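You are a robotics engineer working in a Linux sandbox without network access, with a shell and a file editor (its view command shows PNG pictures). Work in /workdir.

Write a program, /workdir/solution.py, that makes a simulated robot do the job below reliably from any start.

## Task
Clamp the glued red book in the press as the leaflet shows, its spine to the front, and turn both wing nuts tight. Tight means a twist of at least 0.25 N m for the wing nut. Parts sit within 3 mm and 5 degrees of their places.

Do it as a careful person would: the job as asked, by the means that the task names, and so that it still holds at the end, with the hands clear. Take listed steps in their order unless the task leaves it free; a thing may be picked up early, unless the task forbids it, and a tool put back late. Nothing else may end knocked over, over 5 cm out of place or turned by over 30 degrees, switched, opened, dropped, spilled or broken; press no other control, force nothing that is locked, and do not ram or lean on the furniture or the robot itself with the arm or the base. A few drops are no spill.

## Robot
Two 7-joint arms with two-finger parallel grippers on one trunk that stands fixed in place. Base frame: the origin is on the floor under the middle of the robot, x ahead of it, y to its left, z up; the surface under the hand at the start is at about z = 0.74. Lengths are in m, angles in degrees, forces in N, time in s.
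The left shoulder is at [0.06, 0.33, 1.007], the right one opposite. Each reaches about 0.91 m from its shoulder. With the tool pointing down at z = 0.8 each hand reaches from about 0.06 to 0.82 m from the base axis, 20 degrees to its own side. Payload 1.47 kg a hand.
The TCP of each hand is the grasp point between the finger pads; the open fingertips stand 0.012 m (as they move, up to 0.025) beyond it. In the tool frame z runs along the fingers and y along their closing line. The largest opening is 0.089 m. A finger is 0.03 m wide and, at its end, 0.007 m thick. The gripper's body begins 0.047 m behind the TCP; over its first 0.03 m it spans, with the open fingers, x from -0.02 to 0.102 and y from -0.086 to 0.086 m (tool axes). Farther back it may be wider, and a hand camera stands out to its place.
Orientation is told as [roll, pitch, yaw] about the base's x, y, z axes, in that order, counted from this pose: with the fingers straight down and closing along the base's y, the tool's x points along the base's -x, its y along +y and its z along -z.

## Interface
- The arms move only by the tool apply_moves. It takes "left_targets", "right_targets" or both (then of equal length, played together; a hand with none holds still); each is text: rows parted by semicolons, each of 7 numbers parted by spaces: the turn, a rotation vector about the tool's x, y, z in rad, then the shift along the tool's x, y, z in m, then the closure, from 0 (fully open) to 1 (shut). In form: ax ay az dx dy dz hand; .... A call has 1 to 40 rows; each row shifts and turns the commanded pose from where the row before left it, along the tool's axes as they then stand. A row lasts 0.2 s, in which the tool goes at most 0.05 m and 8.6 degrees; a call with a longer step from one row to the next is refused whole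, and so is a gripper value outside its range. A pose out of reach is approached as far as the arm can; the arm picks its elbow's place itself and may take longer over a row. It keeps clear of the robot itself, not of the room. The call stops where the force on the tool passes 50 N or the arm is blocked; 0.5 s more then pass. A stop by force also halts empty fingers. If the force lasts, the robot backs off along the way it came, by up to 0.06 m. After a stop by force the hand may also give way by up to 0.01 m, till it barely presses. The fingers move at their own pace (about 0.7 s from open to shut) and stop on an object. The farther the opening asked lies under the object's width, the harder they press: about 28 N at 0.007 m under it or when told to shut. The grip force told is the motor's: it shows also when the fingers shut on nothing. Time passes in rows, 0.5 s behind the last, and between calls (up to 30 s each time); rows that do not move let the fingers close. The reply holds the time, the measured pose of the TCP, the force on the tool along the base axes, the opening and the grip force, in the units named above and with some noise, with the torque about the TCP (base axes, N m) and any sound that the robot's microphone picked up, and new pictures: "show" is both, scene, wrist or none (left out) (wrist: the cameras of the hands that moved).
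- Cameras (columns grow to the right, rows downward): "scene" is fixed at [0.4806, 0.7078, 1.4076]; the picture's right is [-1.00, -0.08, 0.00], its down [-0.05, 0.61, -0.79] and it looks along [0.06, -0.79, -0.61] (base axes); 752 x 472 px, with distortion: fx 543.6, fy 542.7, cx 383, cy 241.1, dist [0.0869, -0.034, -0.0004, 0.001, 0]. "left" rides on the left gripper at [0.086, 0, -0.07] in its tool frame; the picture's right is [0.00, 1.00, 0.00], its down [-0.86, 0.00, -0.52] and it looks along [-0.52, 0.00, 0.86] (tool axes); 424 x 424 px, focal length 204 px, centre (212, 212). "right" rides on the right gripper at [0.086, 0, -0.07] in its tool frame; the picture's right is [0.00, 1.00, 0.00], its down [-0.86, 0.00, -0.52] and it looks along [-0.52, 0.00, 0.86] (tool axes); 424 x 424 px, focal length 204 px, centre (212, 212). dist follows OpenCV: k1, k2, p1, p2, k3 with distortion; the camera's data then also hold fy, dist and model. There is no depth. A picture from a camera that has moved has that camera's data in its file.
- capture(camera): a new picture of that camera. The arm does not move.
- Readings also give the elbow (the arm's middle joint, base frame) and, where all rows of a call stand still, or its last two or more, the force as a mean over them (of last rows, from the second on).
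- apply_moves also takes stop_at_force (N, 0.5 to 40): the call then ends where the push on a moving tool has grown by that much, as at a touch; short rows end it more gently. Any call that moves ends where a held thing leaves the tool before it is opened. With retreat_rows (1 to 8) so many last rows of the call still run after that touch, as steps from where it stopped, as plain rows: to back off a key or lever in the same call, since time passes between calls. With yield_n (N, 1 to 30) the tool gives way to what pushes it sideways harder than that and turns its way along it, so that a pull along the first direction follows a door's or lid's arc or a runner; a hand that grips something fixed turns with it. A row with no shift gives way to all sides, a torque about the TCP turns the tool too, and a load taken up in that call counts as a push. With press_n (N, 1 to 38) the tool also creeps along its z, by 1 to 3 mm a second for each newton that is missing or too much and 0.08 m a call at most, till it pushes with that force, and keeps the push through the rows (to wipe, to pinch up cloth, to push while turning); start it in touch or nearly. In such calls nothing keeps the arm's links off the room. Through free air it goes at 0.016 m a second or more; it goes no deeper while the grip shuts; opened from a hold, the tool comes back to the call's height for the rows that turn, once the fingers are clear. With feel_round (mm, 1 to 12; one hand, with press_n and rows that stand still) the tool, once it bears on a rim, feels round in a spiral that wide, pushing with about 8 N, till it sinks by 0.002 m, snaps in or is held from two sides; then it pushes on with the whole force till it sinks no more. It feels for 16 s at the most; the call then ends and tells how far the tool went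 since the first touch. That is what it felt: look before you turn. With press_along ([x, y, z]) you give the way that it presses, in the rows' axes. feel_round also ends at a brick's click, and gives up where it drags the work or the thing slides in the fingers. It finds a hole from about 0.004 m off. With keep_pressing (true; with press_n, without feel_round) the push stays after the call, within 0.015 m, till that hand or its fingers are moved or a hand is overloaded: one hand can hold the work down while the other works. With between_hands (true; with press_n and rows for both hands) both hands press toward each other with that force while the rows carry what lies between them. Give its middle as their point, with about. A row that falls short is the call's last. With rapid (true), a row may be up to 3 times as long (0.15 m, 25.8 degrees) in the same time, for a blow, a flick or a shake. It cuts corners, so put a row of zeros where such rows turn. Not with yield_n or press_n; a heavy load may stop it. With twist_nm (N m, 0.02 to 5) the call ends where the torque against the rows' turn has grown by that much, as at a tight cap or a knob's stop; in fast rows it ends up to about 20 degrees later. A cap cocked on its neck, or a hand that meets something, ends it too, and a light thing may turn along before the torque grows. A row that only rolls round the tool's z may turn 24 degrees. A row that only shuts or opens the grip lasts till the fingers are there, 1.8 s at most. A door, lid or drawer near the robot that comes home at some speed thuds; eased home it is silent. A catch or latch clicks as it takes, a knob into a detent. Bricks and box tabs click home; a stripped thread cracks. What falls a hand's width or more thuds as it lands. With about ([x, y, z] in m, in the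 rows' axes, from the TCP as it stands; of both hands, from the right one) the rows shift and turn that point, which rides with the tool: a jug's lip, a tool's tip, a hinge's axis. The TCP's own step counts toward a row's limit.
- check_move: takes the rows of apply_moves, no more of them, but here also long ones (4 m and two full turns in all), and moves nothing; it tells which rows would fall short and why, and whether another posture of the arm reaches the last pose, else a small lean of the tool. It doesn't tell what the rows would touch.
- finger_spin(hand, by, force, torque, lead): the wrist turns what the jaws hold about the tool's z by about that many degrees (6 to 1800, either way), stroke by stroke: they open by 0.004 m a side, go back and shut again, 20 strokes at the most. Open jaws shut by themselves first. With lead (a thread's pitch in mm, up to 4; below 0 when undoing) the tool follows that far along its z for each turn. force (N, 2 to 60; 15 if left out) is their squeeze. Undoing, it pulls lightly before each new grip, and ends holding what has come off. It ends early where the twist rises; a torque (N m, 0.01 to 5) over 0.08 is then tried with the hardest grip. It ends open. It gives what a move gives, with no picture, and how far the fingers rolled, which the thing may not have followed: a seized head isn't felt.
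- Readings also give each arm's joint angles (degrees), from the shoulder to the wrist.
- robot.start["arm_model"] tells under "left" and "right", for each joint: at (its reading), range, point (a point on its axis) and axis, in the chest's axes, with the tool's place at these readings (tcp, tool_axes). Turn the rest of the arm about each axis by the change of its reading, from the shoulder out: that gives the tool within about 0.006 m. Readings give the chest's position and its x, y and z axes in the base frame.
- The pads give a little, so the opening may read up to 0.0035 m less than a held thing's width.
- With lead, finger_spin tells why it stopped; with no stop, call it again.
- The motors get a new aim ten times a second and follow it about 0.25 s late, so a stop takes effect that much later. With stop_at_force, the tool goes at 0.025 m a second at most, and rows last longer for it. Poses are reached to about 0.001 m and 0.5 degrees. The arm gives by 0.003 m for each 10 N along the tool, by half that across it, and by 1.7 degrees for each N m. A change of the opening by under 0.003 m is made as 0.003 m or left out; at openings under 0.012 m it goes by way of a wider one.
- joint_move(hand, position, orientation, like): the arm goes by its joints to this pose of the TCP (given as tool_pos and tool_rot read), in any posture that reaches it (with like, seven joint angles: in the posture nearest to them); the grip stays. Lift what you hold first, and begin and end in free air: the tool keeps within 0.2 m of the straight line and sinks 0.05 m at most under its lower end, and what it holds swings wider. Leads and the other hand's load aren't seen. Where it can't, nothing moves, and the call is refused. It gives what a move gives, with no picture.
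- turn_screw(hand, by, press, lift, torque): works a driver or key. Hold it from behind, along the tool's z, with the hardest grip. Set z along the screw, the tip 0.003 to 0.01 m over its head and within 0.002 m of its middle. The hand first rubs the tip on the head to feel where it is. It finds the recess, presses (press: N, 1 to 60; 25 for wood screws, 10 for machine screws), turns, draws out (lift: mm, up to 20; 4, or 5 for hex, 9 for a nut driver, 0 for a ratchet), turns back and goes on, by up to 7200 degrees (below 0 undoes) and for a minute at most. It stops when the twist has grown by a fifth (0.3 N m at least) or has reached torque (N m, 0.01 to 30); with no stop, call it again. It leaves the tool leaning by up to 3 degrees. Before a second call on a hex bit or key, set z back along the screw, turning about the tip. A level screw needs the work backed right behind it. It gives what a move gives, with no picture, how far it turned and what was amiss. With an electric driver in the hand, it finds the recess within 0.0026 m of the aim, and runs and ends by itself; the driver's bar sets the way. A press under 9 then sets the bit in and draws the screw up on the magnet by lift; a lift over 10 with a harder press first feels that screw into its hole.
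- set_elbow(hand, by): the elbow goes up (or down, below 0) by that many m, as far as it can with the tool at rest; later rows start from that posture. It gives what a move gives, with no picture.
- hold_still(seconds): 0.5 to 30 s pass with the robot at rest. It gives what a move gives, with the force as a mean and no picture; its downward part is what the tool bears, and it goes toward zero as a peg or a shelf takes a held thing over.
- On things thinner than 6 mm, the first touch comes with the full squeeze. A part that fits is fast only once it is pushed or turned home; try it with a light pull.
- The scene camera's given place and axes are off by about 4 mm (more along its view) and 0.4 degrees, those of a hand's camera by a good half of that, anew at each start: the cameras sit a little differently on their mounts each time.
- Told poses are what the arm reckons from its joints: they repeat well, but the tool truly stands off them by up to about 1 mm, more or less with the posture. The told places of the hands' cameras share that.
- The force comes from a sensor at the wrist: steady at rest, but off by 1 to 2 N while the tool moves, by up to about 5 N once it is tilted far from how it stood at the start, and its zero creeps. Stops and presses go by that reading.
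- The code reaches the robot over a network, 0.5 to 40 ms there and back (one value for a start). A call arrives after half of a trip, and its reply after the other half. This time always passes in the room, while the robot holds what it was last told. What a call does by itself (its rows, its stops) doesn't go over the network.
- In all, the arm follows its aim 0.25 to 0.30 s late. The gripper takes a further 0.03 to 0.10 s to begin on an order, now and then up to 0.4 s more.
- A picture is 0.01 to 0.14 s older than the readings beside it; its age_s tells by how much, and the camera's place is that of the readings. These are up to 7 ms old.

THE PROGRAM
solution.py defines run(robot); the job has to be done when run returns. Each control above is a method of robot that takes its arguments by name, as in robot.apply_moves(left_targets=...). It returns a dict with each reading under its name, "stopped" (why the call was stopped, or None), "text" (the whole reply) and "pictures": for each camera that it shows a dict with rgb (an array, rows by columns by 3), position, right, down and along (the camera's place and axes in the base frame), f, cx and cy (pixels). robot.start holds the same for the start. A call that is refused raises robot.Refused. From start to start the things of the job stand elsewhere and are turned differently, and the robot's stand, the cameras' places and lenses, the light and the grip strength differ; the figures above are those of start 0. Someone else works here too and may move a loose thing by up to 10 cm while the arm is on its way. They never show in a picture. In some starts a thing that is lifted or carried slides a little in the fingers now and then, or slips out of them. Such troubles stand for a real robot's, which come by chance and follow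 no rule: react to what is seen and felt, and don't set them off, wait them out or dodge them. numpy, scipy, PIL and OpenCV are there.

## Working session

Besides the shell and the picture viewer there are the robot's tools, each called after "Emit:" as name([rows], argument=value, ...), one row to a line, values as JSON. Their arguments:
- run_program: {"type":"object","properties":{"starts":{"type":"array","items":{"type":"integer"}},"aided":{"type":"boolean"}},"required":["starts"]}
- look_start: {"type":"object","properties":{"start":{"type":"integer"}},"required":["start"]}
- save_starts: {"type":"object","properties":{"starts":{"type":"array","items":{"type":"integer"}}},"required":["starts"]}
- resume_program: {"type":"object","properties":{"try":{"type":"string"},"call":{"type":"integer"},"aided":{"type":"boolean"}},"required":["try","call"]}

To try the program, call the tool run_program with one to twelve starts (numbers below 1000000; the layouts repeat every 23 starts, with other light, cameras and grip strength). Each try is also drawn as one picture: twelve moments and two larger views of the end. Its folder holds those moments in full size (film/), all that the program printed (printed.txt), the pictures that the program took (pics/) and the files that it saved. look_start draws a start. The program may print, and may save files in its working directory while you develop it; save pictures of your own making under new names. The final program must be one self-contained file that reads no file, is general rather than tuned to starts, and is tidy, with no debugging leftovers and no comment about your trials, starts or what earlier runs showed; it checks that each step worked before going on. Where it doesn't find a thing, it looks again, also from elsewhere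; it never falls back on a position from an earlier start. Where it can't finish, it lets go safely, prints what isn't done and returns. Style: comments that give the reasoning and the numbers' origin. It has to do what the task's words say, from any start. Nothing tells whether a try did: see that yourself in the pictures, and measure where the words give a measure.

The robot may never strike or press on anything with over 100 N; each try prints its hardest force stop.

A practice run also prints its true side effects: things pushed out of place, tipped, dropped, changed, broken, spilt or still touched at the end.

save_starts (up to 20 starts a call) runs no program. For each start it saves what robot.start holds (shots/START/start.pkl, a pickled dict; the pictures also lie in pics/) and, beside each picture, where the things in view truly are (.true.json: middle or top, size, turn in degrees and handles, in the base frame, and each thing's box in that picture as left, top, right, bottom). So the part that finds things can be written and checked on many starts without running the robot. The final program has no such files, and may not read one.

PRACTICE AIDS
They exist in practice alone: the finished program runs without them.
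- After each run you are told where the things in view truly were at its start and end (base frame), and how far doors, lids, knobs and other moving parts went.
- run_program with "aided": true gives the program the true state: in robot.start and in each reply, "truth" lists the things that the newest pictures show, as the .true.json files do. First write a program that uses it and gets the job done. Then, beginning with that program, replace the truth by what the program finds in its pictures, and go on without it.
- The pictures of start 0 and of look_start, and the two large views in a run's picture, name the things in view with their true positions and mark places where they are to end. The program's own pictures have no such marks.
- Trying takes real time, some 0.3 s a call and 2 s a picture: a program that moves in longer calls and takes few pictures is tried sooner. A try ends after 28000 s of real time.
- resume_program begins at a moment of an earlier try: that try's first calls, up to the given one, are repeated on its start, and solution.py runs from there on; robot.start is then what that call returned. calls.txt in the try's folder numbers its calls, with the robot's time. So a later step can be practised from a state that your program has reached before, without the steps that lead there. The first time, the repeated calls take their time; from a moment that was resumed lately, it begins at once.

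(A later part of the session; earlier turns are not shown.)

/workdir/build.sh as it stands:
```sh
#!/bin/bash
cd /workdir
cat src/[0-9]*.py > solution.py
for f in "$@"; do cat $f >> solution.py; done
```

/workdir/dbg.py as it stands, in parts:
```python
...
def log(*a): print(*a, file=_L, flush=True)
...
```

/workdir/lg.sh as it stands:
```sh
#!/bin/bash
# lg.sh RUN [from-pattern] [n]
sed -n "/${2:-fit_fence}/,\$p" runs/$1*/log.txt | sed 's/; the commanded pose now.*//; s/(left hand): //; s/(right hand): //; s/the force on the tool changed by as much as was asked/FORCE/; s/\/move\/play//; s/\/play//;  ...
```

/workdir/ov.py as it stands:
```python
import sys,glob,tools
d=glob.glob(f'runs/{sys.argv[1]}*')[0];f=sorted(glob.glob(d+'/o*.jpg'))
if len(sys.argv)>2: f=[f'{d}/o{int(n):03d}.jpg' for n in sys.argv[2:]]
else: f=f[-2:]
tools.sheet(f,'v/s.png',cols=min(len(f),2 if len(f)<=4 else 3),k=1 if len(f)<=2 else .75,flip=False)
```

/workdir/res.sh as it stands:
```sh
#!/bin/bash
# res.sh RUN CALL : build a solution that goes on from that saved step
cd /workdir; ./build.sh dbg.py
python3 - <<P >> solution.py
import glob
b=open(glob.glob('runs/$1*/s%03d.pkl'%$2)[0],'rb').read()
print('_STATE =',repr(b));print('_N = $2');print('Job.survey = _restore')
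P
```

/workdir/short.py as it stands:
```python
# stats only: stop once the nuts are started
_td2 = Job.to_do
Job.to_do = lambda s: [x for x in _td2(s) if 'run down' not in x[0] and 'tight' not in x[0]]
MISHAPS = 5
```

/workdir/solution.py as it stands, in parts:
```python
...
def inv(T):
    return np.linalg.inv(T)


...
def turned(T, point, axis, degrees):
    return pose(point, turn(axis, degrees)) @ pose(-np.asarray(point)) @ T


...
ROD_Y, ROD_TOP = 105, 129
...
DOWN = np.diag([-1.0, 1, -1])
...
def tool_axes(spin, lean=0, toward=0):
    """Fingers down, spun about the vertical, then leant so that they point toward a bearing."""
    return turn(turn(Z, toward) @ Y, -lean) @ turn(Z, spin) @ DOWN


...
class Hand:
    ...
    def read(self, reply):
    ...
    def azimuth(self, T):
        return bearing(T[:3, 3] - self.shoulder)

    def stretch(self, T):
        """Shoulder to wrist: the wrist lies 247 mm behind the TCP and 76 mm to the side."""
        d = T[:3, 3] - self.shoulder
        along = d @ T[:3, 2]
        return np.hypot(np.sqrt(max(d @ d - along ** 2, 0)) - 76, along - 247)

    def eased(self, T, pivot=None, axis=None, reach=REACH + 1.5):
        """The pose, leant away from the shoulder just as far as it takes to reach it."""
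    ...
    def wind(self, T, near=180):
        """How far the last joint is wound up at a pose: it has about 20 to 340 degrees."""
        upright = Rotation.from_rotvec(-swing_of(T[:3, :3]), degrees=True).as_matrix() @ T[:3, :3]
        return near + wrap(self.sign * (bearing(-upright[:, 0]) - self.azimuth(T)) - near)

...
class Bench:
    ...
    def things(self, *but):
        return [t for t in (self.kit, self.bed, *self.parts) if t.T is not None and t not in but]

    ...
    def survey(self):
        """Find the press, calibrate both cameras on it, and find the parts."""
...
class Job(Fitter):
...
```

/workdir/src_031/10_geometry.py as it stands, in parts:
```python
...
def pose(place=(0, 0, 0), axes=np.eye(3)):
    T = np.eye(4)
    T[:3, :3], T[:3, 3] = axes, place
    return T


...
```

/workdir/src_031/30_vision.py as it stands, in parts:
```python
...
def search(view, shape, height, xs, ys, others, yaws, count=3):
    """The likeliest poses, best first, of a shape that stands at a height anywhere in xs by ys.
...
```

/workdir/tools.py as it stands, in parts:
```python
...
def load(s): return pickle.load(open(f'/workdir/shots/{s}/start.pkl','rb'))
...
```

```bash
cd /workdir; cat > tr.sh <<'E'
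#!/bin/bash
# tr.sh RUN [before] [after] [max] : the log round the first troubles
grep -m${4:-1} -B${2:-4} -A${3:-0} TROUBLE runs/$1*/log.txt | sed 's/; the commanded pose.*//; s/(left hand): //; s/(right hand): //; s/the force on the tool changed by as much as was asked/FORCE/; s/\/move\/play//; s/\/play//; s/  */ /g' | cut -c1-${W:-230}
E
chmod +x tr.sh; for s in 102 104 110 121; do echo "## $s"; ./tr.sh 032_start$s 4 0 2; done; echo 113; ./tr.sh 032_start113 16 22; grep -h "take/stayed" runs/03[12]*/log.txt | awk '{gsub(/[\[\]]/," ")}1' | python3 -c "
import sys,re
for l in sys.stdin:
    m=re.search(r'share (\S+) moved +(\S+) +(\S+) +(\S+)',l)
    if float(m[1])<.72 or abs(float(m[2]))+abs(float(m[3]))>3: print(re.sub(' +',' ',l)[:200].strip())" | head -30
```

```text
## 102
 41 75s work/fit_fence/bring_long/take l [-177.5 275.6 44.3] w32.4 F[0.1 0. 0. ] Tz-0.01 q[ 35 12 -34 139 56 46 -134]
 fit@43 _long/take/stayed/follow fence share 0.73 moved [ 0. -0.2 -0. 0. -0. -0.3] onbed [-177.2 269.5 -0.2 -0.1 -0. -0.3] est-true [ 0.8 1.2 -0.1] tilt 0 yaw -90.0
 44 78s work/fit_fence/bring_long/take/grip l [-177.5 275.7 44.3] w7.9 F[0.1 0. 0.1] Tz0.00 q[ 35 12 -34 139 56 46 -134]
 45 79s /bring_long/present/travel/cross l [-178.4 275.6 140.7] w0.0 F[ 0.2 -0.1 0. ] Tz-0.02 q[ 35 -6 -36 139 35 51 -114] stopped in row 6 the held thing left the tool
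!!! TROUBLE work/fit_fence/bring_long/present/travel/cross/arrive the fence slipped out of the fingers
## 104
 61 100s work/lay_book/take l [ 38.8 268.6 116.1] w48.0 F[-0.2 -0.2 0.8] Tz0.00 q[-19 49 24 70 8 65 -95]
 fit@63 _book/take/stayed/follow book share 0.94 moved [-0. -0.2 0. -0. 0. -0.1] onbed [ 40.3 269.4 -0. 0. -0.2 0.1] est-true [ 2.2 -1.9 -3.6] tilt 90 yaw 0.0
 64 102s work/lay_book/take/grip l [ 39. 268.6 116.9] w24.0 F[-0.2 -0.5 0.8] Tz0.01 q[-19 49 24 70 8 65 -95]
 65 103s rk/lay_book/present/travel/cross l [ 39. 268.5 203.1] w0.0 F[-1.3 -0.5 0.1] Tz0.09 q[-18 45 25 61 8 76 -92] stopped in row 5 the held thing left the tool
!!! TROUBLE work/lay_book/present/travel/cross/arrive the book slipped out of the fingers
--
 fit@158 round/take/stayed/follow washer share 0.82 moved [ 0.1 -0. 0. -0. -0. 0.3] onbed [ -56.7 -220.1 8. 0. -0.1 -79.9] est-true [ 0.3 -0.7 -2.2] tilt 0 yaw -90.0
159 248s work/fit_washer/bring_round/take/grip r [ -62.1 -219.9 31.8] w29.1 F[0.2 0.7 0.1] Tz-0.09 q[ -10 32 18 114 -137 7 128]
160 251s bring_round/present/travel/cross r [ -62.6 -220.1 210.9] w29.1 F[ 0.4 0.6 -0.3] Tz-0.09 q[ 59 27 -65 105 -123 -32 134]
163 254s ring_round/present/travel/cross/swing r [-34.3 72.8 209. ] w28.8 F[ 0.3 0.6 -0.6] Tz-0.07 q[ 43 68 -62 24 -114 -61 166] right hand out of reach, approached as far as the arm can: row 11 (row 11: the arm is stretched; shor
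!!! TROUBLE work/fit_washer/bring_round/present/travel/cross/swing/arrive the right arm did not get where it should
## 110
103 172s work/lay_board/bring_long/take l [-77.9 355. 42.2] w59.5 F[0.1 0.3 0.3] Tz0.02 q[ 20 42 -25 95 -18 48 105]
 fit@105 _long/take/stayed/follow pressing board share 0.89 moved [-0.1 0.1 -0.1 0. -0. -0.2] onbed [ -79.8 362.6 -0.9 0.1 -0.1 -179.2] est-true [-1.6 0.9 -1.3] tilt 0 yaw 91.0
106 175s work/lay_board/bring_long/take/grip l [-77.8 355. 42.3] w36.0 F[-0.5 0.1 0.6] Tz0.01 q[ 20 42 -25 95 -18 48 105]
107 177s /bring_long/present/travel/cross l [-78.2 355.4 182.1] w0.0 F[-0.1 0.1 -0.1] Tz0.01 q[ 22 30 -26 90 -19 64 99] stopped in row 8 the held thing left the tool
!!! TROUBLE work/lay_board/bring_long/present/travel/cross/arrive the pressing board slipped out of the fingers
--
144 240s work/fit_bar/bring_long/take r [ 29.8 -284.8 30.7] w61.9 F[-0.4 0.1 -0.7] Tz-0.05 q[ -20 75 39 49 8 66 -100]
 fit@146 _long/take/stayed/follow cross bar share 0.97 moved [ 0.2 0.1 -0.1 -0. 0. -0. ] onbed [ 29.9 -279.2 -0.3 -0. -0.1 -0.1] est-true [-0.9 1.7 -1.4] tilt 0 yaw -90.0
147 243s work/fit_bar/bring_long/take/grip r [ 29.9 -285. 31.1] w38.1 F[-1. -0.3 0.2] Tz0.02 q[ -20 75 39 49 8 66 -100]
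148 246s /bring_long/present/travel/cross r [ 29.3 -285.3 213.2] w0.0 F[ 0. 0.2 -0.9] Tz-0.03 q[-18 64 40 38 9 83 -89] heard: thud stopped in row 10 the held thing left the tool
!!! TROUBLE work/fit_bar/bring_long/present/travel/cross/arrive the cross bar slipped out of the fingers
## 121
193 288s work/start_nut/bring_round/take r [-152.4 -405.9 30.1] w44.4 F[ 0.3 -0.2 0. ] Tz-0.03 q[-33 20 21 133 -99 33 132]
 fit@195 round/take/stayed/follow wing nut share 0.92 moved [-0. -0.1 0. 0. 0. -0. ] onbed [-150.7 -410.1 -0.3 0.1 -0.1 -147.8] est-true [ 0.5 1.1 -1.6] tilt 0 yaw 122.0
196 290s work/start_nut/bring_round/take/grip r [-152.6 -405.8 30.3] w20.7 F[ 0.4 -0.2 0. ] Tz-0.03 q[-33 20 21 133 -99 33 132]
197 292s bring_round/present/travel/cross r [-152.5 -404.9 205.6] w0.0 F[ 0.6 -0.3 -0.1] Tz-0.04 q[-33 -7 21 137 -54 32 89] heard: thud stopped in row 10 the held thing left the tool
!!! TROUBLE work/start_nut/bring_round/present/travel/cross/arrive the wing nut slipped out of the fingers
--
285 421s und/take/find/look_from/travel/cross/swing r [-189.8 -89.9 205.1] w88.8 F[-0.4 -1.5 -0.8] Tz0.08 q[ 6 -15 13 143 17 27 -24]
288 426s rt_nut/bring_round/take/travel/cross/swing r [-163.5 -424. 205.6] w88.8 F[0.8 0.9 0.4] Tz-0.09 q[ 6 1 -13 126 -50 55 108]
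289 428s ut/bring_round/take/travel/cross r [-163.4 -424.3 89.9] w44.7 F[0.9 1.3 0.2] Tz-0.11 q[ 5 14 -15 129 -58 42 122]
 fit@291 round/take/stayed/follow wing nut share 0.36 moved [ 1.3 -2.4 -0. -0. 0. 4.3] onbed [-165.1 -426. -0.2 0.1 -0.1 -169.9] est-true [ 4.1 -1.8 4.5] tilt 141 yaw 122.0
!!! TROUBLE work/start_nut/bring_round/take the wing nut could not be gripped
113
169 255s er/bring_round/take/travel/cross r [ -59.7 -319.9 90.8] w54.4 F[0. 0.5 0.1] Tz-0.06 q[ 16 28 -24 120 -58 -14 61]
 fit@171 round/take/stayed/follow washer share 0.94 moved [-0.1 -0.2 0. -0. 0. -0.1] onbed [ -58.1 -320.4 7.9 0. -0. -90.4] est-true [ 0.9 -0.5 -0.9] tilt 0 yaw -90.0
172 259s work/fit_washer/bring_round/take r [ -61.2 -319.6 30.9] w54.4 F[-0.1 0. 0.2] Tz-0.03 q[ 29 42 -38 119 -49 -26 62]
 fit@174 round/take/stayed/follow washer share 0.85 moved [ 0.1 0.1 0.1 -0. 0. -0.2] onbed [ -58.1 -320.5 7.9 0. -0. -90.7] est-true [ 1. -0.6 -0.9] tilt 0 yaw -90.0
175 261s work/fit_washer/bring_round/take/grip r [ -61. -319.5 31.4] w29.9 F[-0.2 0. 0.3] Tz-0.02 q[ 29 42 -38 119 -49 -26 62]
176 263s bring_round/present/travel/cross r [ -62.2 -320.1 209.3] w29.9 F[ 0. -0.1 0.1] Tz-0.03 q[-27 12 27 124 -34 7 31]
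177 266s her/bring_round/present/travel/cross/swing r [ -35.8 -118.2 209.7] w29.9 F[-0.2 0.2 0. ] Tz-0.04 q[ 43 23 -23 109 29 11 -21]
178 268s bring_round/present/travel/cross r [ -35.9 -117.2 166.7] w29.9 F[-0.4 0. 0.1] Tz-0.03 q[ 38 26 -16 110 34 5 -26]
 fit@180 t/watch_load/watch_press bed share 0.89 moved [ 0.2 -0.4 0. 0. -0. -0. ] onbed [-0. 0. 0. 0. 0. 0.] est-true [ 2. -0.5 -1.5] tilt 0 yaw -90.0
 fit@180 round/present/watch_load washer share 0.93 moved [ 0.7 -0.1 1.5 0. -0. 0. ] onbed [ -32.9 -116.5 144.6 0.1 -0.3 -70.7] est-true [ 1.1 -1.1 -0.2] tilt 0 yaw -70.0
181 271s fit_washer/bring_round/present/settle r [ -35.6 -117.3 165.5] w29.9 F[-0.3 0. 0.1] Tz-0.03 q[ 37 27 -16 110 34 5 -26]
182 272s work/fit_washer/bring_round r [ -2.4 -105.8 164.9] w29.9 F[-0.2 0.3 0.4] Tz-0.06 q[ 36 33 -17 101 32 9 -24]
183 273s work/fit_washer/bring_round/feel r [ -2.5 -105.8 155.6] w29.9 F[-0.3 0.1 0.2] Tz-0.04 q[ 36 33 -15 101 33 8 -25]
184 275s work/fit_washer/bring_round/settle r [ -3.3 -105.7 155.7] w29.9 F[-0.3 0.1 0.2] Tz-0.04 q[ 36 33 -15 101 33 8 -25]
185 276s work/fit_washer/bring_round/settle r [ -2.8 -105.9 155.5] w29.9 F[-0.1 0. 0. ] Tz-0.03 q[ 36 33 -15 101 33 8 -25]
186 278s work/fit_washer/lower/feel r [ -2.8 -105.6 151.1] w29.9 F[-0.3 0. 0.2] Tz-0.03 q[ 35 34 -15 101 33 7 -25] stopped in row 5 FORCE
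!!! TROUBLE work/fit_washer the washer missed its rod
187 279s work/back_off r [ -2.9 -106. 181.2] w29.9 F[-0.3 0. 0. ] Tz-0.03 q[ 38 31 -18 101 30 11 -22]
=== STEP 187 right washer on its rod
188 280s bring_round/present/travel/cross r [ -2.7 -106.1 209.8] w29.9 F[-0.1 0. -0.1] Tz-0.03 q[ 40 29 -21 100 28 14 -20]
189 281s her/bring_round/present/travel/cross/swing r [ -36.4 -117.1 209.7] w29.9 F[-0.4 0.3 -0.2] Tz-0.05 q[ 42 22 -22 109 27 11 -20]
190 282s bring_round/present/travel/cross r [ -35.7 -117.6 164.5] w29.9 F[-0.1 0. 0.2] Tz-0.03 q[ 37 27 -16 110 34 6 -27]
 fit@192 t/watch_load/watch_press bed share 0.92 moved [-0.2 -0.2 0. 0. -0. -0. ] onbed [ 0. 0. 0. -0. -0. -0.] est-true [ 1.8 -0.7 -1.5] tilt 0 yaw -90.0
 fit@192 round/present/watch_load washer share 0.93 moved [-0.3 0. 0. 0. -0. -0. ] onbed [ -32.8 -115.8 142.9 -0.1 0.1 -70.6] est-true [ 1.1 -0.6 0.2] tilt 1 yaw -70.0
193 285s fit_washer/bring_round/present/settle r [ -35.4 -117.9 165.3] w29.9 F[-0.3 0.3 0.1] Tz-0.06 q[ 37 27 -16 110 34 6 -27]
194 286s work/fit_washer/bring_round r [ -2.8 -105.9 165.5] w29.9 F[-0.4 0.4 0.2] Tz-0.06 q[ 37 32 -17 100 33 10 -24]
195 287s work/fit_washer/bring_round/feel r [ -2.7 -106. 155.8] w29.9 F[-0.1 -0.1 0.1] Tz-0.02 q[ 36 33 -16 101 34 8 -25]
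196 289s work/fit_washer/bring_round/settle r [ -3. -106. 155.8] w29.9 F[-0.2 0.1 0. ] Tz-0.04 q[ 36 33 -16 101 33 8 -25]
197 290s work/fit_washer/bring_round/settle r [ -3.1 -106.6 154.8] w29.9 F[-0.3 0.1 0.2] Tz-0.04 q[ 36 33 -15 101 33 8 -25]
198 292s work/fit_washer/lower/feel r [ -2.9 -106.1 147.1] w29.9 F[-0.4 0.1 1. ] Tz-0.04 q[ 35 34 -14 101 34 7 -26] stopped in row 5 FORCE
199 293s work/fit_washer/let_go/grip r [ -3. -106.2 146.9] w41.8 F[-0.3 0.1 0.4] Tz-0.03 q[ 35 34 -14 101 34 7 -26]
200 294s work/fit_washer/let_go r [ -3.2 -107.4 172.6] w41.8 F[-0.3 0.3 -0.1] Tz-0.06 q[ 37 32 -17 101 32 10 -24]
 fit@202 firm/inspect/watch_press bed share 0.86 moved [0.1 0.3 0. 0. 0. 0.1] onbed [0. 0. 0. 0. 0. 0.] est-true [ 1.9 -0.4 -1.4] tilt 0 yaw -90.0
 fit@202 t_washer/confirm/inspect washer share 0.89 moved [ 0. -0.1 0. -0. 0. 0. ] onbed [ -0.1 -105. 118. -0. 0. -70.5] est-true [ 1. -0.5 -0.7] tilt 0 yaw -70.0
=== STEP 202 left wing nut on its rod
203 297s ut/bring_round/take/travel/cross r [ -3.3 -106.6 208.3] w41.8 F[-0.2 0. 0.3] Tz-0.04 q[ 39 29 -21 100 28 15 -20]
204 299s rt_nut/bring_round/take/travel/cross/swing r [-163.1 -284.3 209.2] w41.8 F[-0.3 0. 0.1] Tz-0.04 q[ 64 -12 -57 141 35 12 -60]
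205 301s ut/bring_round/take/travel/cross r [-163. -284.2 90.8] w44.6 F[-0.3 0.1 0.4] Tz-0.05 q[ 118 -31 -107 141 50 -12 -85]
 fit@207 round/take/stayed/follow wing nut share 0.96 moved [ 0.2 0.2 0. 0. 0. -0.1] onbed [-160.2 -281.7 -0.4 -0. -0. -58.7] est-true [ 1.1 -0.3 -1.6] tilt 0 yaw 32.0
fit@84 _book/take/stayed/follow book share 0.37 moved -0.2 1.2 -0. -0. -0. -0.1 onbed 161.4 196.6 -8.9 -0. -0. 5.4 est-true -41.7 -4.1 39.8 tilt 90 yaw -175.0
fit@97 _book/take/stayed/follow book share 0.27 moved 2.3 -2.4 -0. 0. 0. 2.6 onbed 164.5 195. -8.9 -0. -0. 7.9 est-true -38.6 -5.7 39.9 tilt 90 yaw -175.0
fit@110 _book/take/stayed/follow book share 0.38 moved -0.2 0. -0. -0. -0. 0. onbed 161.3 196.5 -9. -0. -0.1 5.4 est-true -41.9 -4.3 39.8 tilt 90 yaw -175.0
fit@123 _book/take/stayed/follow book share 0.36 moved 3.5 2.6 -0. -0. -0. -0.1 onbed 169. 199.4 -8.9 -0. -0.1 5.2 est-true -34.1 -1.3 39.8 tilt 90 yaw -175.0
fit@136 _book/take/stayed/follow book share 0.27 moved 1.3 0. -0. -0. 0. 1.8 onbed 163.1 195.8 -8.9 -0. -0. 7.1 est-true -40. -4.9 39.8 tilt 90 yaw -175.0
fit@151 _book/take/stayed/follow book share 0.24 moved 1.8 3.8 0. -0. -0. 1.2 onbed 185.8 192.1 -8.9 -0. -0. 6.5 est-true -17.3 -8.6 39.9 tilt 90 yaw -175.0
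fit@164 _book/take/stayed/follow book share 0.33 moved 2.3 -0.9 -0. -0. -0. 2.7 onbed 164. 194.9 -8.9 -0. -0. 8.1 est-true -39.1 -5.8 39.8 tilt 90 yaw -175.0
fit@177 _book/take/stayed/follow book share 0.29 moved 1.6 1.3 -0. -0. 0. 1.7 onbed 163.1 197. -8.9 -0. -0. 7.1 est-true -40. -3.7 39.8 tilt 90 yaw -175.0
fit@190 _book/take/stayed/follow book share 0.27 moved 2.1 7.9 0. -0. 0. 0.1 onbed 185.7 199.1 -8.9 -0. -0. 5.4 est-true -17.4 -1.6 39.9 tilt 90 yaw -175.0
fit@203 _book/take/stayed/follow book share 0.35 moved -0.1 0.4 -0. -0. 0. -0.1 onbed 161.1 196.7 -8.9 -0. -0. 5.3 est-true -42. -4. 39.8 tilt 90 yaw -175.0
fit@218 _book/take/stayed/follow book share 0.26 moved 1.4 7. 0. 0. 0. 1.2 onbed 185.4 195.3 -8.9 -0. -0. 6.4 est-true -17.7 -5.4 39.9 tilt 90 yaw -175.0
fit@231 _book/take/stayed/follow book share 0.23 moved 2. 4.6 -0. -0. -0. 0.1 onbed 186.1 193.1 -8.9 -0. -0. 5.5 est-true -17. -7.6 39.9 tilt 90 yaw -175.0
fit@244 _book/take/stayed/follow book share 0.31 moved 2.1 -0.9 -0. -0. -0. 2.6 onbed 164.2 194.9 -8.9 -0. -0. 8. est-true -39. -5.8 39.8 tilt 90 yaw -175.0
fit@257 _book/take/stayed/follow book share 0.31 moved -0.2 0.6 -0. -0. -0. 0.1 onbed 161.4 196.8 -8.9 -0. -0. 5.4 est-true -41.7 -3.9 39.8 tilt 90 yaw -175.0
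fit@270 _book/take/stayed/follow book share 0.32 moved 2.1 -0.2 -0. -0. -0. 2.3 onbed 163.8 195.5 -8.9 -0. -0. 7.7 est-true -39.3 -5.2 39.8 tilt 90 yaw -175.0
fit@285 _book/take/stayed/follow book share 0.33 moved -0.2 0.9 -0. -0. -0. -0.1 onbed 161.2 196.6 -8.9 -0. -0. 5.3 est-true -41.9 -4.2 39.8 tilt 90 yaw -175.0
fit@298 _book/take/stayed/follow book share 0.37 moved -0.1 0.4 -0. -0. -0. -0. onbed 161.3 196.9 -8.9 -0. -0. 5.3 est-true -41.8 -3.8 39.8 tilt 90 yaw -175.0
fit@311 _book/take/stayed/follow book share 0.31 moved 2.5 -0.6 -0. -0. -0. 2.5 onbed 164.3 195.3 -8.9 -0. -0. 7.9 est-true -38.8 -5.5 39.8 tilt 90 yaw -175.0
fit@324 _book/take/stayed/follow book share 0.35 moved -0.1 0.1 -0. -0. 0. -0.1 onbed 161.3 196.5 -9. -0. -0. 5.2 est-true -41.8 -4.2 39.8 tilt 90 yaw -175.0
fit@337 _book/take/stayed/follow book share 0.32 moved 1.7 -0.4 -0. -0. 0. 2. onbed 163.4 195.8 -8.9 -0. -0. 7.4 est-true -39.7 -5. 39.8 tilt 90 yaw -175.0
fit@352 _book/take/stayed/follow book share 0.38 moved -0.1 0.6 -0. -0. 0. -0.1 onbed 161.3 196.4 -8.9 -0. -0. 5.3 est-true -41.8 -4.4 39.8 tilt 90 yaw -175.0
fit@365 _book/take/stayed/follow book share 0.34 moved -0.3 0. -0. 0. -0. 0. onbed 161.4 196.3 -8.9 -0. -0. 5.4 est-true -41.7 -4.4 39.8 tilt 90 yaw -175.0
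fit@378 _book/take/stayed/follow book share 0.30 moved 1.8 -0.4 0. -0. 0. 2.9 onbed 163.5 195.5 -8.9 -0. -0. 8.3 est-true -39.6 -5.2 39.9 tilt 90 yaw -175.0
fit@391 _book/take/stayed/follow book share 0.27 moved 2.5 -1.4 -0. -0. 0. 2.7 onbed 164.3 196.1 -8.9 -0. -0. 8. est-true -38.8 -4.6 39.8 tilt 90 yaw -175.0
fit@404 _book/take/stayed/follow book share 0.34 moved -0.3 1. -0. 0. -0. -0. onbed 161.3 196.3 -8.9 -0. -0. 5.3 est-true -41.8 -4.4 39.8 tilt 90 yaw -175.0
fit@419 _book/take/stayed/follow book share 0.34 moved 2.2 -0.7 -0. -0. 0. 2.1 onbed 163.9 195.3 -8.9 -0. -0. 7.5 est-true -39.2 -5.4 39.8 tilt 90 yaw -175.0
fit@432 _book/take/stayed/follow book share 0.25 moved 2.2 4.5 -0. 0. -0. 0.5 onbed 186.3 193. -8.9 -0. -0. 5.8 est-true -16.8 -7.8 39.8 tilt 90 yaw -175.0
fit@445 _book/take/stayed/follow book share 0.28 moved 2.8 -1.1 -0. 0. -0. 2.3 onbed 164.7 194.9 -8.9 -0. -0. 7.7 est-true -38.5 -5.9 39.8 tilt 90 yaw -175.0
fit@458 _book/take/stayed/follow book share 0.23 moved 1.7 7.4 0. 0. 0. 0.9 onbed 185.7 195.6 -8.9 -0. -0. 6.3 est-true -17.4 -5.1 39.9 tilt 90 yaw -175.0
fit@471 _book/take/stayed/follow book share 0.34 moved 3.9 2.4 -0. -0. -0. -0.1 onbed 169.2 199. -8.9 -0. -0. 5.2 est-true -33.9 -1.7 39.8 tilt 90 yaw -175.0Exception ignored on flushing sys.stdout:
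BrokenPipeError: [Errno 32] Broken pipe
```

```bash
cd /workdir; ./lg.sh 032_start104 "STEP.*left washer" 24 | grep -v fit@ | cut -c1-420; sed -n '158,166p' runs/032_start104/calls.txt | cut -c1-300; python3 - <<'P'
import tools,json
s=tools.load(1); print(json.dumps(s['arm_model']['right'],default=lambda o:list(o))[:1800])
P
```

```text
=== STEP 150 left washer on its rod
151 236s er/bring_round/take/travel/cross r [ -1.3 -5.2 210.5] w50.4 F[ 0. 0.4 -0.1] Tz-0.03 q[ 5 44 26 65 11 62 -72]
152 239s washer/bring_round/take/travel/cross/swing r [ -62.1 -220.4 210.3] w50.4 F[ 0.4 0.7 -0.4] Tz-0.11 q[-17 4 27 133 -23 4 22]
153 242s er/bring_round/take/travel/cross r [ -61.9 -219.9 91.2] w54.3 F[ 0.2 0.7 -0.2] Tz-0.09 q[ 1 23 4 116 -122 -2 117]
156 246s work/fit_washer/bring_round/take r [ -61.9 -219.9 31.7] w54.3 F[0.4 0.7 0.1] Tz-0.09 q[ -10 32 18 114 -137 7 128]
159 248s work/fit_washer/bring_round/take/grip r [ -62.1 -219.9 31.8] w29.1 F[0.2 0.7 0.1] Tz-0.09 q[ -10 32 18 114 -137 7 128]
160 251s bring_round/present/travel/cross r [ -62.6 -220.1 210.9] w29.1 F[ 0.4 0.6 -0.3] Tz-0.09 q[ 59 27 -65 105 -123 -32 134]
163 254s ring_round/present/travel/cross/swing r [-34.3 72.8 209. ] w28.8 F[ 0.3 0.6 -0.6] Tz-0.07 q[ 43 68 -62 24 -114 -61 166] right hand out of reach, approached as far as the arm can: row 11 (row 11: the arm is stretched; short by 0.01 m and 1.0 degrees)
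!!! TROUBLE work/fit_washer/bring_round/present/travel/cross/swing/arrive the right arm did not get where it should
164 256s work/back_off r [-35.6 70.7 216.8] w28.8 F[ 0.3 0.5 -0.3] Tz-0.07 q[ 47 70 -82 30 -95 -65 161] right hand out of reach, approached as far as the arm can: row 3 (row 3: the arm is stretched; short by 0.005 m and 0.0 degrees)
!!! TROUBLE work/back_off/arrive the right arm did not get where it should
=== STEP 164 left washer on its rod
167 257s ring_round/present/travel/cross/swing r [-35.3 72.1 215.6] w28.8 F[ 0.2 0.5 -0.5] Tz-0.06 q[ 47 70 -82 29 -95 -65 161] right hand out of reach, approached as far as the arm can: row 1 (row 1: the arm is stretched; short by 0.013 m and 1.0 degrees)
!!! TROUBLE work/fit_washer/bring_round/present/travel/cross/swing/arrive the right arm did not get where it should
168 258s work/back_off r [-36.4 71.1 223.6] w28.8 F[ 0.2 0.6 -0.5] Tz-0.06 q[ 45 70 -82 25 -94 -66 163] right hand out of reach, approached as far as the arm can: row 3 (row 3: the arm is stretched; short by 0.005 m and 0.0 degrees)
!!! TROUBLE work/back_off/arrive the right arm did not get where it should
=== STEP 168 left washer on its rod
171 259s ring_round/present/travel/cross/swing r [-37.2 73.2 220.6] w28.8 F[ 0.3 0.6 -0.4] Tz-0.06 q[ 45 70 -82 25 -94 -66 163] right hand out of reach, approached as far as the arm can: row 1 (row 1: the arm is stretched; short by 0.015 m and 0.0 degrees)
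!!! TROUBLE work/fit_washer/bring_round/present/travel/cross/swing/arrive the right arm did not get where it should
172 260s work/back_off r [-38.1 71.8 224. ] w28.8 F[ 0.3 0.4 -0.4] Tz-0.05 q[ 49 70 -86 32 -91 -66 159] right hand out of reach, approached as far as the arm can: row 2 (row 2: the arm is stretched; short by 0.006 m and 0.0 degrees)
!!! TROUBLE work/back_off/arrive the right arm did not get where it should
=== STEP 172 left washer on its rod
158 246.8 s capture
159 248.5 s apply_moves
160 251.1 s apply_moves
161 254.1 s apply_moves
162 256.3 s apply_moves
163 257.1 s apply_moves
164 258.2 s apply_moves
165 259.0 s apply_moves
166 259.9 s apply_moves
{"at": [82.96, -21.82, -50.13, 119.54, -17.13, 75.55, -140.64], "range": [[-175.0, 175.0], [-116.0, 118.0], [-175.0, 175.0], [-3.0, 181.0], [-175.0, 175.0], [-95.0, 178.0], [-175.0, 175.0]], "point": [[0.06, -0.33, 0.0], [0.06, -0.33, 0.0], [0.0467, -0.4381, 0.272], [0.0905, -0.412, 0.2845], [0.3757, -0.2076, 0.2704], [0.3757, -0.2076, 0.2704], [0.4344, -0.1595, 0.1734]], "axis": [[0.0, 0.0, 1.0], [-0.9925, 0.1225, 0.0], [-0.0455, -0.3689, 0.9283], [-0.5489, 0.7857, 0.2853], [0.7486, 0.614, -0.2504], [-0.6341, 0.7732, 0.0002], [-0.0008, -0.0004, -1.0]], "slides": [false, false, false, false, false, false, false], "tcp": [0.4343, -0.1595, 0.0236], "tool_axes": [[-1.0, 0.0, 0.0008], [0.0, 1.0, -0.0004], [-0.0008, -0.0004, -1.0]]}
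```

```bash
cd /workdir; python3 ov.py 032_start121 291; python3 - <<'P'
import cv2
im=cv2.imread('/workdir/v/s.png'); print(im.shape)
P
ls runs/032_start121/pics | sed -n '60,70p'; for r in runs/03[12]*; do grep -c "TROUBLE" $r/log.txt; done | tr '\n' ' '; grep -h "swing" runs/03[12]*/log.txt | grep -c "swing/play"
```

```text
(848, 848, 3)
157_right.png
165_right.json
165_right.png
170_right.json
170_right.png
174_right.json
174_right.png
180_right.json
180_right.png
190_right.json
190_right.png
3 0 0 0 0 8 1 9 0 0 2 1 5 0 0 0 0 0 12
```

View /workdir/v/s.png

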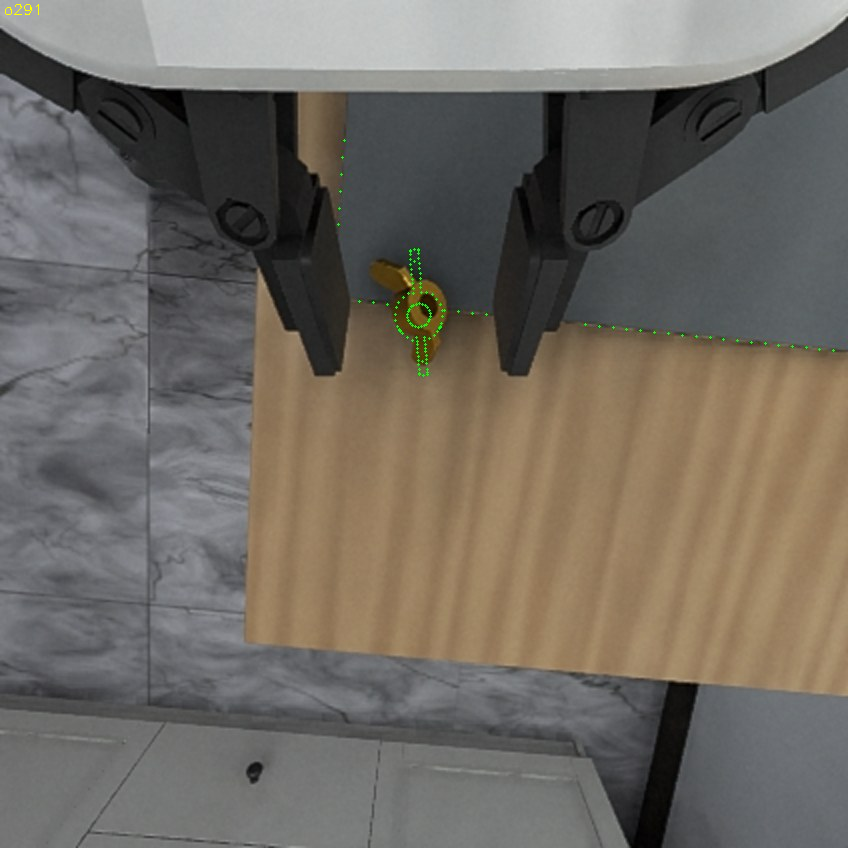

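```bash
cd /workdir
./res.sh 032_start104 150; cat >> solution.py <<'E'
def _run(robot):
    job = Job(robot); job.survey(); h = job.right; h.aim = h.T; h.opening = 0
    w = job.washers[0]
    heading = h.azimuth(job.bed.T @ pose((0, ROD_Y, 0)))
    T = h.eased(pose(job.kit.place + (-34.3, 72.8, 209), tool_axes(heading + 180, 47, heading)))
    told = inv(h.base) @ T
    angles = Rotation.from_matrix(told[:3, :3] @ DOWN).as_euler('xyz', degrees=True)
    print(h.joints, h.stretch(T))
    for like in ([15 + h.azimuth(T), 10, -15, 110, 0, 50, h.wind(T) - 180], [*h.joints[:3], 110, 0, 50, h.wind(T) - 180], [h.azimuth(T), 50, 0, 50, 0, 30, 0], None):
        try:
            r = robot.joint_move(hand='right', position=(told[:3, 3] / 1000).tolist(), orientation=angles.tolist(), **({'like': [float(q) for q in like]} if like else {}))
            print('ok', like, r['right_joint angles']); break
        except robot.Refused as e: print('refused', np.round(like or 0), e)
E
```

```text
(no output)
```

Emit:
resume_program(try="runs/032_start104", call=160)

```text
start 104: the program ran to its end; ended at 255 s after 6 calls; force stops 0; side effects: press washer is still touched; picture: runs/033_start104/film.png
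truly, at the start (base frame, m): fence strip middle [0.508, 0.285, 0.765], turned -90.0 degrees; glued book middle [0.725, 0.285, 0.803], turned 0.0 degrees; pressing board middle [0.62, 0.34, 0.762], turned 69.0 degrees; cross bar middle [0.705, -0.292, 0.76], turned 78.0 degrees; washer middle [0.628, -0.205, 0.758], turned -90.0 degrees; washer middle [0.628, -0.305, 0.758], turned -90.0 degrees; wing nut middle [0.529, -0.224, 0.762], turned -108.0 degrees; wing nut middle [0.545, -0.389, 0.762], turned -149.0 degrees
truly, at the end (base frame, m): fence strip middle [0.738, 0.015, 0.799], turned -90.0 degrees; glued book middle [0.68, 0.017, 0.807], turned 177.0 degrees; pressing board middle [0.685, 0.015, 0.832], turned -90.0 degrees; cross bar middle [0.685, 0.016, 0.856], turned 90.0 degrees; washer middle [0.655, 0.092, 0.934], turned -71.0 degrees; washer middle [0.628, -0.305, 0.758], turned -90.0 degrees; wing nut middle [0.529, -0.224, 0.762], turned -108.0 degrees; wing nut middle [0.545, -0.389, 0.762], turned -149.0 degrees; book press bed middle [0.685, 0.015, 0.814], turned -90.0 degrees; press kit board middle [0.63, 0.015, 0.759], turned -90.0 degrees; book press leaflet middle [0.95, -0.147, 0.873], turned -76.0 degrees
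[  59.4   26.7  -65.3  105.1 -123.   -32.   134.2] 494.57224098091365
refused [ 50.  10. -15. 110.   0.  50.  -1.] it found no way there; nothing moved
refused [ 59.  27. -65. 110.   0.  50.  -1.] it found no way there; nothing moved
refused [35. 50.  0. 50.  0. 30.  0.] it found no way there; nothing moved
ok None [59.0, 53.5, -57.9, 66.2, -105.5, -42.4, 136.1]
```

```bash
cd /workdir; cat > kin.py <<'E'
import numpy as np, tools
from scipy.spatial.transform import Rotation as Ro
S=tools.load(1)
def fk(side,q):
    m=S['arm_model'][side]; R=np.array(m['tool_axes']).T; p=np.array(m['tcp'])
    for i in range(6,-1,-1):
        r=Ro.from_rotvec(np.radians(q[i]-m['at'][i])*np.array(m['axis'][i])).as_matrix(); c=np.array(m['point'][i])
        p=c+r@(p-c); R=r@R
    return (p+[0,0,1.007])*1000,R
def ik(side,p,R,q):
    q=np.array(q,float)
    def e(q):
        a,B=fk(side,q); return np.r_[(p-a)/3,Ro.from_matrix(R@B.T).as_rotvec(degrees=True)]
    for _ in range(200):
        e0=e(q); J=np.array([(e0-e(q+d*.01))/.01 for d in np.eye(7)]).T
        d=J.T@np.linalg.solve(J@J.T+.01*np.eye(6),e0); q+=d*min(1,10/abs(d).max())
        if abs(e0).max()<.01: break
    return q
if __name__=='__main__':
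    np.set_printoptions(suppress=True,precision=0)
    q0=np.array([59.4,26.7,-65.3,105.1,-123,-32,134.2]); p,R=fk('right',[59.0,53.5,-57.9,66.2,-105.5,-42.4,136.1])
    for like in ([50,10,-15,110,0,50,-1],[59,27,-65,110,0,50,-1]):
        q1=ik('right',p,R,like); print(q1,[fk('right',q0+(q1-q0)*s)[0]-(fk('right',q0)[0]*(1-s)+p*s) for s in (.25,.5,.75)])
E
python3 kin.py
```

```text
[ 40.  28.  -3. 103.  15.   1. -13.] [array([38., 61., 27.]), array([56., 63., 53.]), array([48., 29., 43.])]
[ 49.  30. -12. 101.  37.   3. -30.] [array([47., 70., 48.]), array([69., 65., 84.]), array([60., 24., 64.])]
```

```bash
cd /workdir; ./res.sh 032_start104 150; cat >> solution.py <<'E'
def fk(m, q):
    T = pose(np.array(m['tcp']), np.array(m['tool_axes']).T)
    for i in range(6, -1, -1): T = turned(T, np.array(m['point'][i]), np.array(m['axis'][i]), q[i] - m['at'][i])
    return pose(T[:3, 3] * 1000 + (0, 0, 1007), T[:3, :3])
def _run(robot):
    m = robot.start['arm_model']['right']; q0 = np.array(robot.start['right_joint angles']); print(fk(m, q0)[:3, 3], robot.start['right_tool_pos'])
    for like in ([40, 28, -3, 103, 15, 1, -13], [49, 30, -12, 101, 37, 3, -30], [50, 27, -34, 104, -54, -15, 60], [40, 28, -3, 103, 15, 1, -13], [30, 10, -10, 110, 0, 50, 0], [40, 28, -3, 103, 15, 1, -13], [59, 27, -65, 105, -123, -32, 134], [30, 10, -10, 110, 0, 50, 0]):
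        told = fk(m, like)
        angles = Rotation.from_matrix(told[:3, :3] @ DOWN).as_euler('xyz', degrees=True)
        try:
            r = robot.joint_move(hand='right', position=(told[:3, 3] / 1000).tolist(), orientation=angles.tolist(), like=[float(q) for q in like])
            print('ok', like, r['right_joint angles'], r['time_s'])
        except robot.Refused as e: print('refused', like, e)
E
```

```text
(no output)
```

Emit:
resume_program(try="runs/032_start104", call=160)

```text
start 104: the program ran to its end; ended at 253 s after 8 calls; force stops 0; side effects: press washer is still touched; picture: runs/034_start104/film.png
truly, at the start (base frame, m): fence strip middle [0.508, 0.285, 0.765], turned -90.0 degrees; glued book middle [0.725, 0.285, 0.803], turned 0.0 degrees; pressing board middle [0.62, 0.34, 0.762], turned 69.0 degrees; cross bar middle [0.705, -0.292, 0.76], turned 78.0 degrees; washer middle [0.628, -0.205, 0.758], turned -90.0 degrees; washer middle [0.628, -0.305, 0.758], turned -90.0 degrees; wing nut middle [0.529, -0.224, 0.762], turned -108.0 degrees; wing nut middle [0.545, -0.389, 0.762], turned -149.0 degrees
truly, at the end (base frame, m): fence strip middle [0.738, 0.015, 0.799], turned -90.0 degrees; glued book middle [0.68, 0.017, 0.807], turned 177.0 degrees; pressing board middle [0.685, 0.015, 0.832], turned -90.0 degrees; cross bar middle [0.685, 0.016, 0.856], turned 90.0 degrees; washer middle [0.627, -0.206, 0.934], turned -90.0 degrees; washer middle [0.628, -0.305, 0.758], turned -90.0 degrees; wing nut middle [0.529, -0.224, 0.762], turned -108.0 degrees; wing nut middle [0.545, -0.389, 0.762], turned -149.0 degrees; book press bed middle [0.685, 0.015, 0.814], turned -90.0 degrees;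 press kit board middle [0.63, 0.015, 0.759], turned -90.0 degrees; book press leaflet middle [0.95, -0.147, 0.873], turned -76.0 degrees
[ 623.6 -206.8  957.7] [0.6234, -0.2064, 0.9574]
refused [40, 28, -3, 103, 15, 1, -13] it found no way there; nothing moved
refused [49, 30, -12, 101, 37, 3, -30] it found no way there; nothing moved
refused [50, 27, -34, 104, -54, -15, 60] it found no way there; nothing moved
refused [40, 28, -3, 103, 15, 1, -13] it found no way there; nothing moved
refused [30, 10, -10, 110, 0, 50, 0] it found no way there; nothing moved
refused [40, 28, -3, 103, 15, 1, -13] it found no way there; nothing moved
ok [59, 27, -65, 105, -123, -32, 134] [59.5, 27.3, -65.5, 105.0, -123.2, -32.1, 134.4] 252.8
refused [30, 10, -10, 110, 0, 50, 0] it found no way there; nothing moved
```

```bash
cd /workdir; python3 - <<'P'
s=open('solution.py').read()
a=s.rindex("    for like in ([40, 28")
s=s[:a]+'''    def go(like, use=True):
        told = fk(m, like)
        angles = Rotation.from_matrix(told[:3, :3] @ DOWN).as_euler('xyz', degrees=True)
        try:
            r = robot.joint_move(hand='right', position=(told[:3, 3] / 1000).tolist(), orientation=angles.tolist(), **(dict(like=[float(q) for q in like]) if use else {}))
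            print('ok', np.round(like), np.round(r['right_joint angles']), told[:3, 3].round()); return True
        except robot.Refused as e: print('refused', np.round(like), told[:3, 3].round(), str(e)[:20])
    for d in ([0,0,0,0,15,0,0], [0,0,0,0,0,0,-40], [0,0,0,0,30,0,-30], [0,0,0,0,70,0,-70], [0,0,0,0,0,20,0], [0,0,0,0,0,50,0], [-10,0,30,0,0,0,0], [0,-20,0,0,0,0,0], [0,-20,0,0,0,60,0], [0,-30,0,0,123,60,-134]):
        if go(q0 + d): go(q0)
'''
open('solution.py','w').write(s)
P
```

```text
(no output)
```

Emit:
resume_program(try="runs/032_start104", call=160)

```text
start 104: the program ran to its end; ended at 288 s after 20 calls; force stops 0; side effects: none; picture: runs/035_start104/film.png
truly, at the start (base frame, m): fence strip middle [0.508, 0.285, 0.765], turned -90.0 degrees; glued book middle [0.725, 0.285, 0.803], turned 0.0 degrees; pressing board middle [0.62, 0.34, 0.762], turned 69.0 degrees; cross bar middle [0.705, -0.292, 0.76], turned 78.0 degrees; washer middle [0.628, -0.205, 0.758], turned -90.0 degrees; washer middle [0.628, -0.305, 0.758], turned -90.0 degrees; wing nut middle [0.529, -0.224, 0.762], turned -108.0 degrees; wing nut middle [0.545, -0.389, 0.762], turned -149.0 degrees
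truly, at the end (base frame, m): fence strip middle [0.738, 0.015, 0.799], turned -90.0 degrees; glued book middle [0.68, 0.017, 0.807], turned 177.0 degrees; pressing board middle [0.685, 0.015, 0.832], turned -90.0 degrees; cross bar middle [0.685, 0.016, 0.856], turned 90.0 degrees; washer middle [0.615, -0.279, 0.75], turned -159.0 degrees; washer middle [0.628, -0.306, 0.758], turned -90.0 degrees; wing nut middle [0.529, -0.224, 0.762], turned -108.0 degrees; wing nut middle [0.545, -0.389, 0.762], turned -149.0 degrees; book press bed middle [0.685, 0.015, 0.814], turned -90.0 degrees; press kit board middle [0.63, 0.015, 0.759], turned -90.0 degrees; book press leaflet middle [0.95, -0.147, 0.873], turned -76.0 degrees
[ 623.6 -206.8  957.7] [0.6234, -0.2064, 0.9574]
ok [  59.   27.  -65.  105. -108.  -32.  134.] [  59.   26.  -65.  106. -108.  -32.  133.] [ 647. -171.  986.]
ok [  59.   27.  -65.  105. -123.  -32.  134.] [  60.   27.  -67.  106. -121.  -33.  132.] [ 624. -207.  958.]
ok [  59.   27.  -65.  105. -123.  -32.   94.] [  60.   27.  -67.  106. -122.  -32.   93.] [ 624. -207.  958.]
ok [  59.   27.  -65.  105. -123.  -32.  134.] [  61.   28.  -68.  105. -120.  -33.  133.] [ 624. -207.  958.]
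ok [ 59.  27. -65. 105. -93. -32. 104.] [ 58.  26. -63. 105. -94. -31. 105.] [ 671. -146. 1023.]
ok [  59.   27.  -65.  105. -123.  -32.  134.] [  60.   27.  -67.  106. -121.  -32.  133.] [ 624. -207.  958.]
ok [ 59.  27. -65. 105. -53. -32.  64.] [ 57.  24. -60. 106. -51. -30.  59.] [ 729. -139. 1143.]
ok [  59.   27.  -65.  105. -123.  -32.  134.] [  60.   27.  -67.  106. -121.  -33.  132.] [ 624. -207.  958.]
ok [  59.   27.  -65.  105. -123.  -12.  134.] [  60.   27.  -67.  106. -116.  -12.  127.] [ 688. -261.  989.]
ok [  59.   27.  -65.  105. -123.  -32.  134.] [  60.   27.  -67.  106. -121.  -32.  132.] [ 624. -207.  958.]
ok [  59.   27.  -65.  105. -123.   18.  134.] [  60.   27.  -66.  105. -123.   17.  135.] [ 744. -344. 1077.]
ok [  59.   27.  -65.  105. -123.  -32.  134.] [  60.   27.  -66.  105. -122.  -32.  134.] [ 624. -207.  958.]
ok [  49.   27.  -35.  105. -123.  -32.  134.] [  51.   27.  -37.  106. -120.  -32.  132.] [545. -39. 886.]
ok [  59.   27.  -65.  105. -123.  -32.  134.] [  60.   27.  -67.  106. -121.  -32.  133.] [ 624. -207.  958.]
ok [  59.    7.  -65.  105. -123.  -32.  134.] [  59.    7.  -65.  105. -123.  -32.  135.] [ 620. -213. 1095.]
ok [  59.   27.  -65.  105. -123.  -32.  134.] [  58.   26.  -64.  105. -125.  -32.  136.] [ 624. -207.  958.]
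ok [  59.    7.  -65.  105. -123.   28.  134.] [  56.    6.  -62.  105. -123.   29.  134.] [ 720. -417. 1217.]
ok [  59.   27.  -65.  105. -123.  -32.  134.] [  60.   27.  -67.  106. -121.  -32.  133.] [ 624. -207.  958.]
ok [ 59.  -3. -65. 105.   0.  28.   0.] [ 55.  -3. -62. 105.   1.  28.  -1.] [ 687. -405. 1187.]
ok [  59.   27.  -65.  105. -123.  -32.  134.] [  60.   28.  -67.  105. -121.  -33.  133.] [ 624. -207.  958.]
```

```bash
cd /workdir; python3 - <<'P'
s=open('solution.py').read()
a=s.rindex("    for d in ([0,0,0,0,15")
s=s[:a]+'''    q1 = np.array([40, 28, -3, 103, 15, 1, -13])
    for q in [q0 + (q1 - q0) * f for f in (0.15, 0.3, 0.4, 0.5, 0.7, 1)] + [[50, 27, -34, 104, -54, -32, 60], [50, 27, -34, 104, -123, -15, 134], [30, 10, -10, 110, 0, 50, 0], [30, -10, -10, 110, 0, 50, 0], [30, -25, -10, 110, 0, 70, 0]]:
        if go(q): go(q0)
'''
open('solution.py','w').write(s)
P
tail -3 runs/035*/calls.txt; cat runs/035*/printed.txt | tail -3; grep -n "w0.0\|left the tool" runs/035*/log.txt | head -3 | cut -c1-250
```

```text
178 281.5 s joint_move
179 284.8 s joint_move
180 288.1 s joint_move
ok [  59.   27.  -65.  105. -123.  -32.  134.] [  60.   27.  -67.  106. -121.  -32.  133.] [ 624. -207.  958.]
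ok [ 59.  -3. -65. 105.   0.  28.   0.] [ 55.  -3. -62. 105.   1.  28.  -1.] [ 687. -405. 1187.]
ok [  59.   27.  -65.  105. -123.  -32.  134.] [  60.   28.  -67.  105. -121.  -33.  133.] [ 624. -207.  958.]
3:  3   255s go                                         r [ 622.9 -206.   958.1] w0.0 F[ 0.3  0.7 -0.4] Tz-0.09 q[  60   27  -67  106 -122  -32   93] heard: thud stopped (right hand): the held thing left the tool; the commanded pose is now the measur
4:  4   257s go                                         r [ 623.2 -206.9  957.8] w0.0 F[ 0.1  0.6 -0.2] Tz-0.08 q[  61   28  -68  105 -120  -33  133]
5:  5   258s go                                         r [ 671.3 -146.9 1023. ] w0.0 F[ 0.8  0.5 -0.3] Tz-0.10 q[ 58  26 -63 105 -94 -31 105]
```

Emit:
resume_program(try="runs/032_start104", call=160)

```text
start 104: the program ran to its end; ended at 266 s after 15 calls; force stops 0; side effects: press washer is still touched; picture: runs/036_start104/film.png
truly, at the start (base frame, m): fence strip middle [0.508, 0.285, 0.765], turned -90.0 degrees; glued book middle [0.725, 0.285, 0.803], turned 0.0 degrees; pressing board middle [0.62, 0.34, 0.762], turned 69.0 degrees; cross bar middle [0.705, -0.292, 0.76], turned 78.0 degrees; washer middle [0.628, -0.205, 0.758], turned -90.0 degrees; washer middle [0.628, -0.305, 0.758], turned -90.0 degrees; wing nut middle [0.529, -0.224, 0.762], turned -108.0 degrees; wing nut middle [0.545, -0.389, 0.762], turned -149.0 degrees
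truly, at the end (base frame, m): fence strip middle [0.738, 0.015, 0.799], turned -90.0 degrees; glued book middle [0.68, 0.017, 0.807], turned 177.0 degrees; pressing board middle [0.685, 0.015, 0.832], turned -90.0 degrees; cross bar middle [0.685, 0.016, 0.856], turned 90.0 degrees; washer middle [0.628, -0.207, 0.937], turned -90.0 degrees; washer middle [0.628, -0.305, 0.758], turned -90.0 degrees; wing nut middle [0.529, -0.224, 0.762], turned -108.0 degrees; wing nut middle [0.545, -0.389, 0.762], turned -149.0 degrees; book press bed middle [0.685, 0.015, 0.814], turned -90.0 degrees; press kit board middle [0.63, 0.015, 0.759], turned -90.0 degrees; book press leaflet middle [0.95, -0.147, 0.873], turned -76.0 degrees
[ 623.6 -206.8  957.7] [0.6234, -0.2064, 0.9574]
ok [  56.   27.  -56.  105. -102.  -27.  112.] [  56.   26.  -56.  105. -102.  -27.  112.] [ 653. -118.  972.]
ok [  59.   27.  -65.  105. -123.  -32.  134.] [  60.   27.  -67.  106. -121.  -33.  132.] [ 624. -207.  958.]
ok [ 54.  27. -47. 104. -82. -22.  90.] [ 51.  26. -43. 104. -86. -20.  93.] [674. -51. 993.]
ok [  59.   27.  -65.  105. -123.  -32.  134.] [  60.   28.  -67.  105. -121.  -33.  132.] [ 624. -207.  958.]
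refused [ 52.  27. -40. 104. -68. -19.  75.] [ 685.  -18. 1006.] it found no way ther
refused [ 50.  27. -34. 104. -54. -15.  61.] [ 692.    7. 1014.] it found no way ther
refused [ 46.  28. -22. 104. -26.  -9.  31.] [ 693.   42. 1011.] it found no way ther
refused [ 40.  28.  -3. 103.  15.   1. -13.] [649.  95. 965.] it found no way ther
ok [ 50  27 -34 104 -54 -32  60] [ 47.  26. -30. 104. -54. -31.  59.] [ 652.   61. 1060.]
ok [  59.   27.  -65.  105. -123.  -32.  134.] [  60.   27.  -67.  106. -120.  -32.  132.] [ 624. -207.  958.]
ok [  50   27  -34  104 -123  -15  134] [  51.   27.  -36.  105. -118.  -15.  129.] [610. -46. 895.]
ok [  59.   27.  -65.  105. -123.  -32.  134.] [  60.   27.  -67.  106. -120.  -33.  131.] [ 624. -207.  958.]
refused [ 30  10 -10 110   0  50   0] [ 582. -140.  954.] it found no way ther
refused [ 30 -10 -10 110   0  50   0] [ 570. -147. 1144.] it found no way ther
refused [ 30 -25 -10 110   0  70   0] [ 469. -189. 1207.] it found no way ther
```

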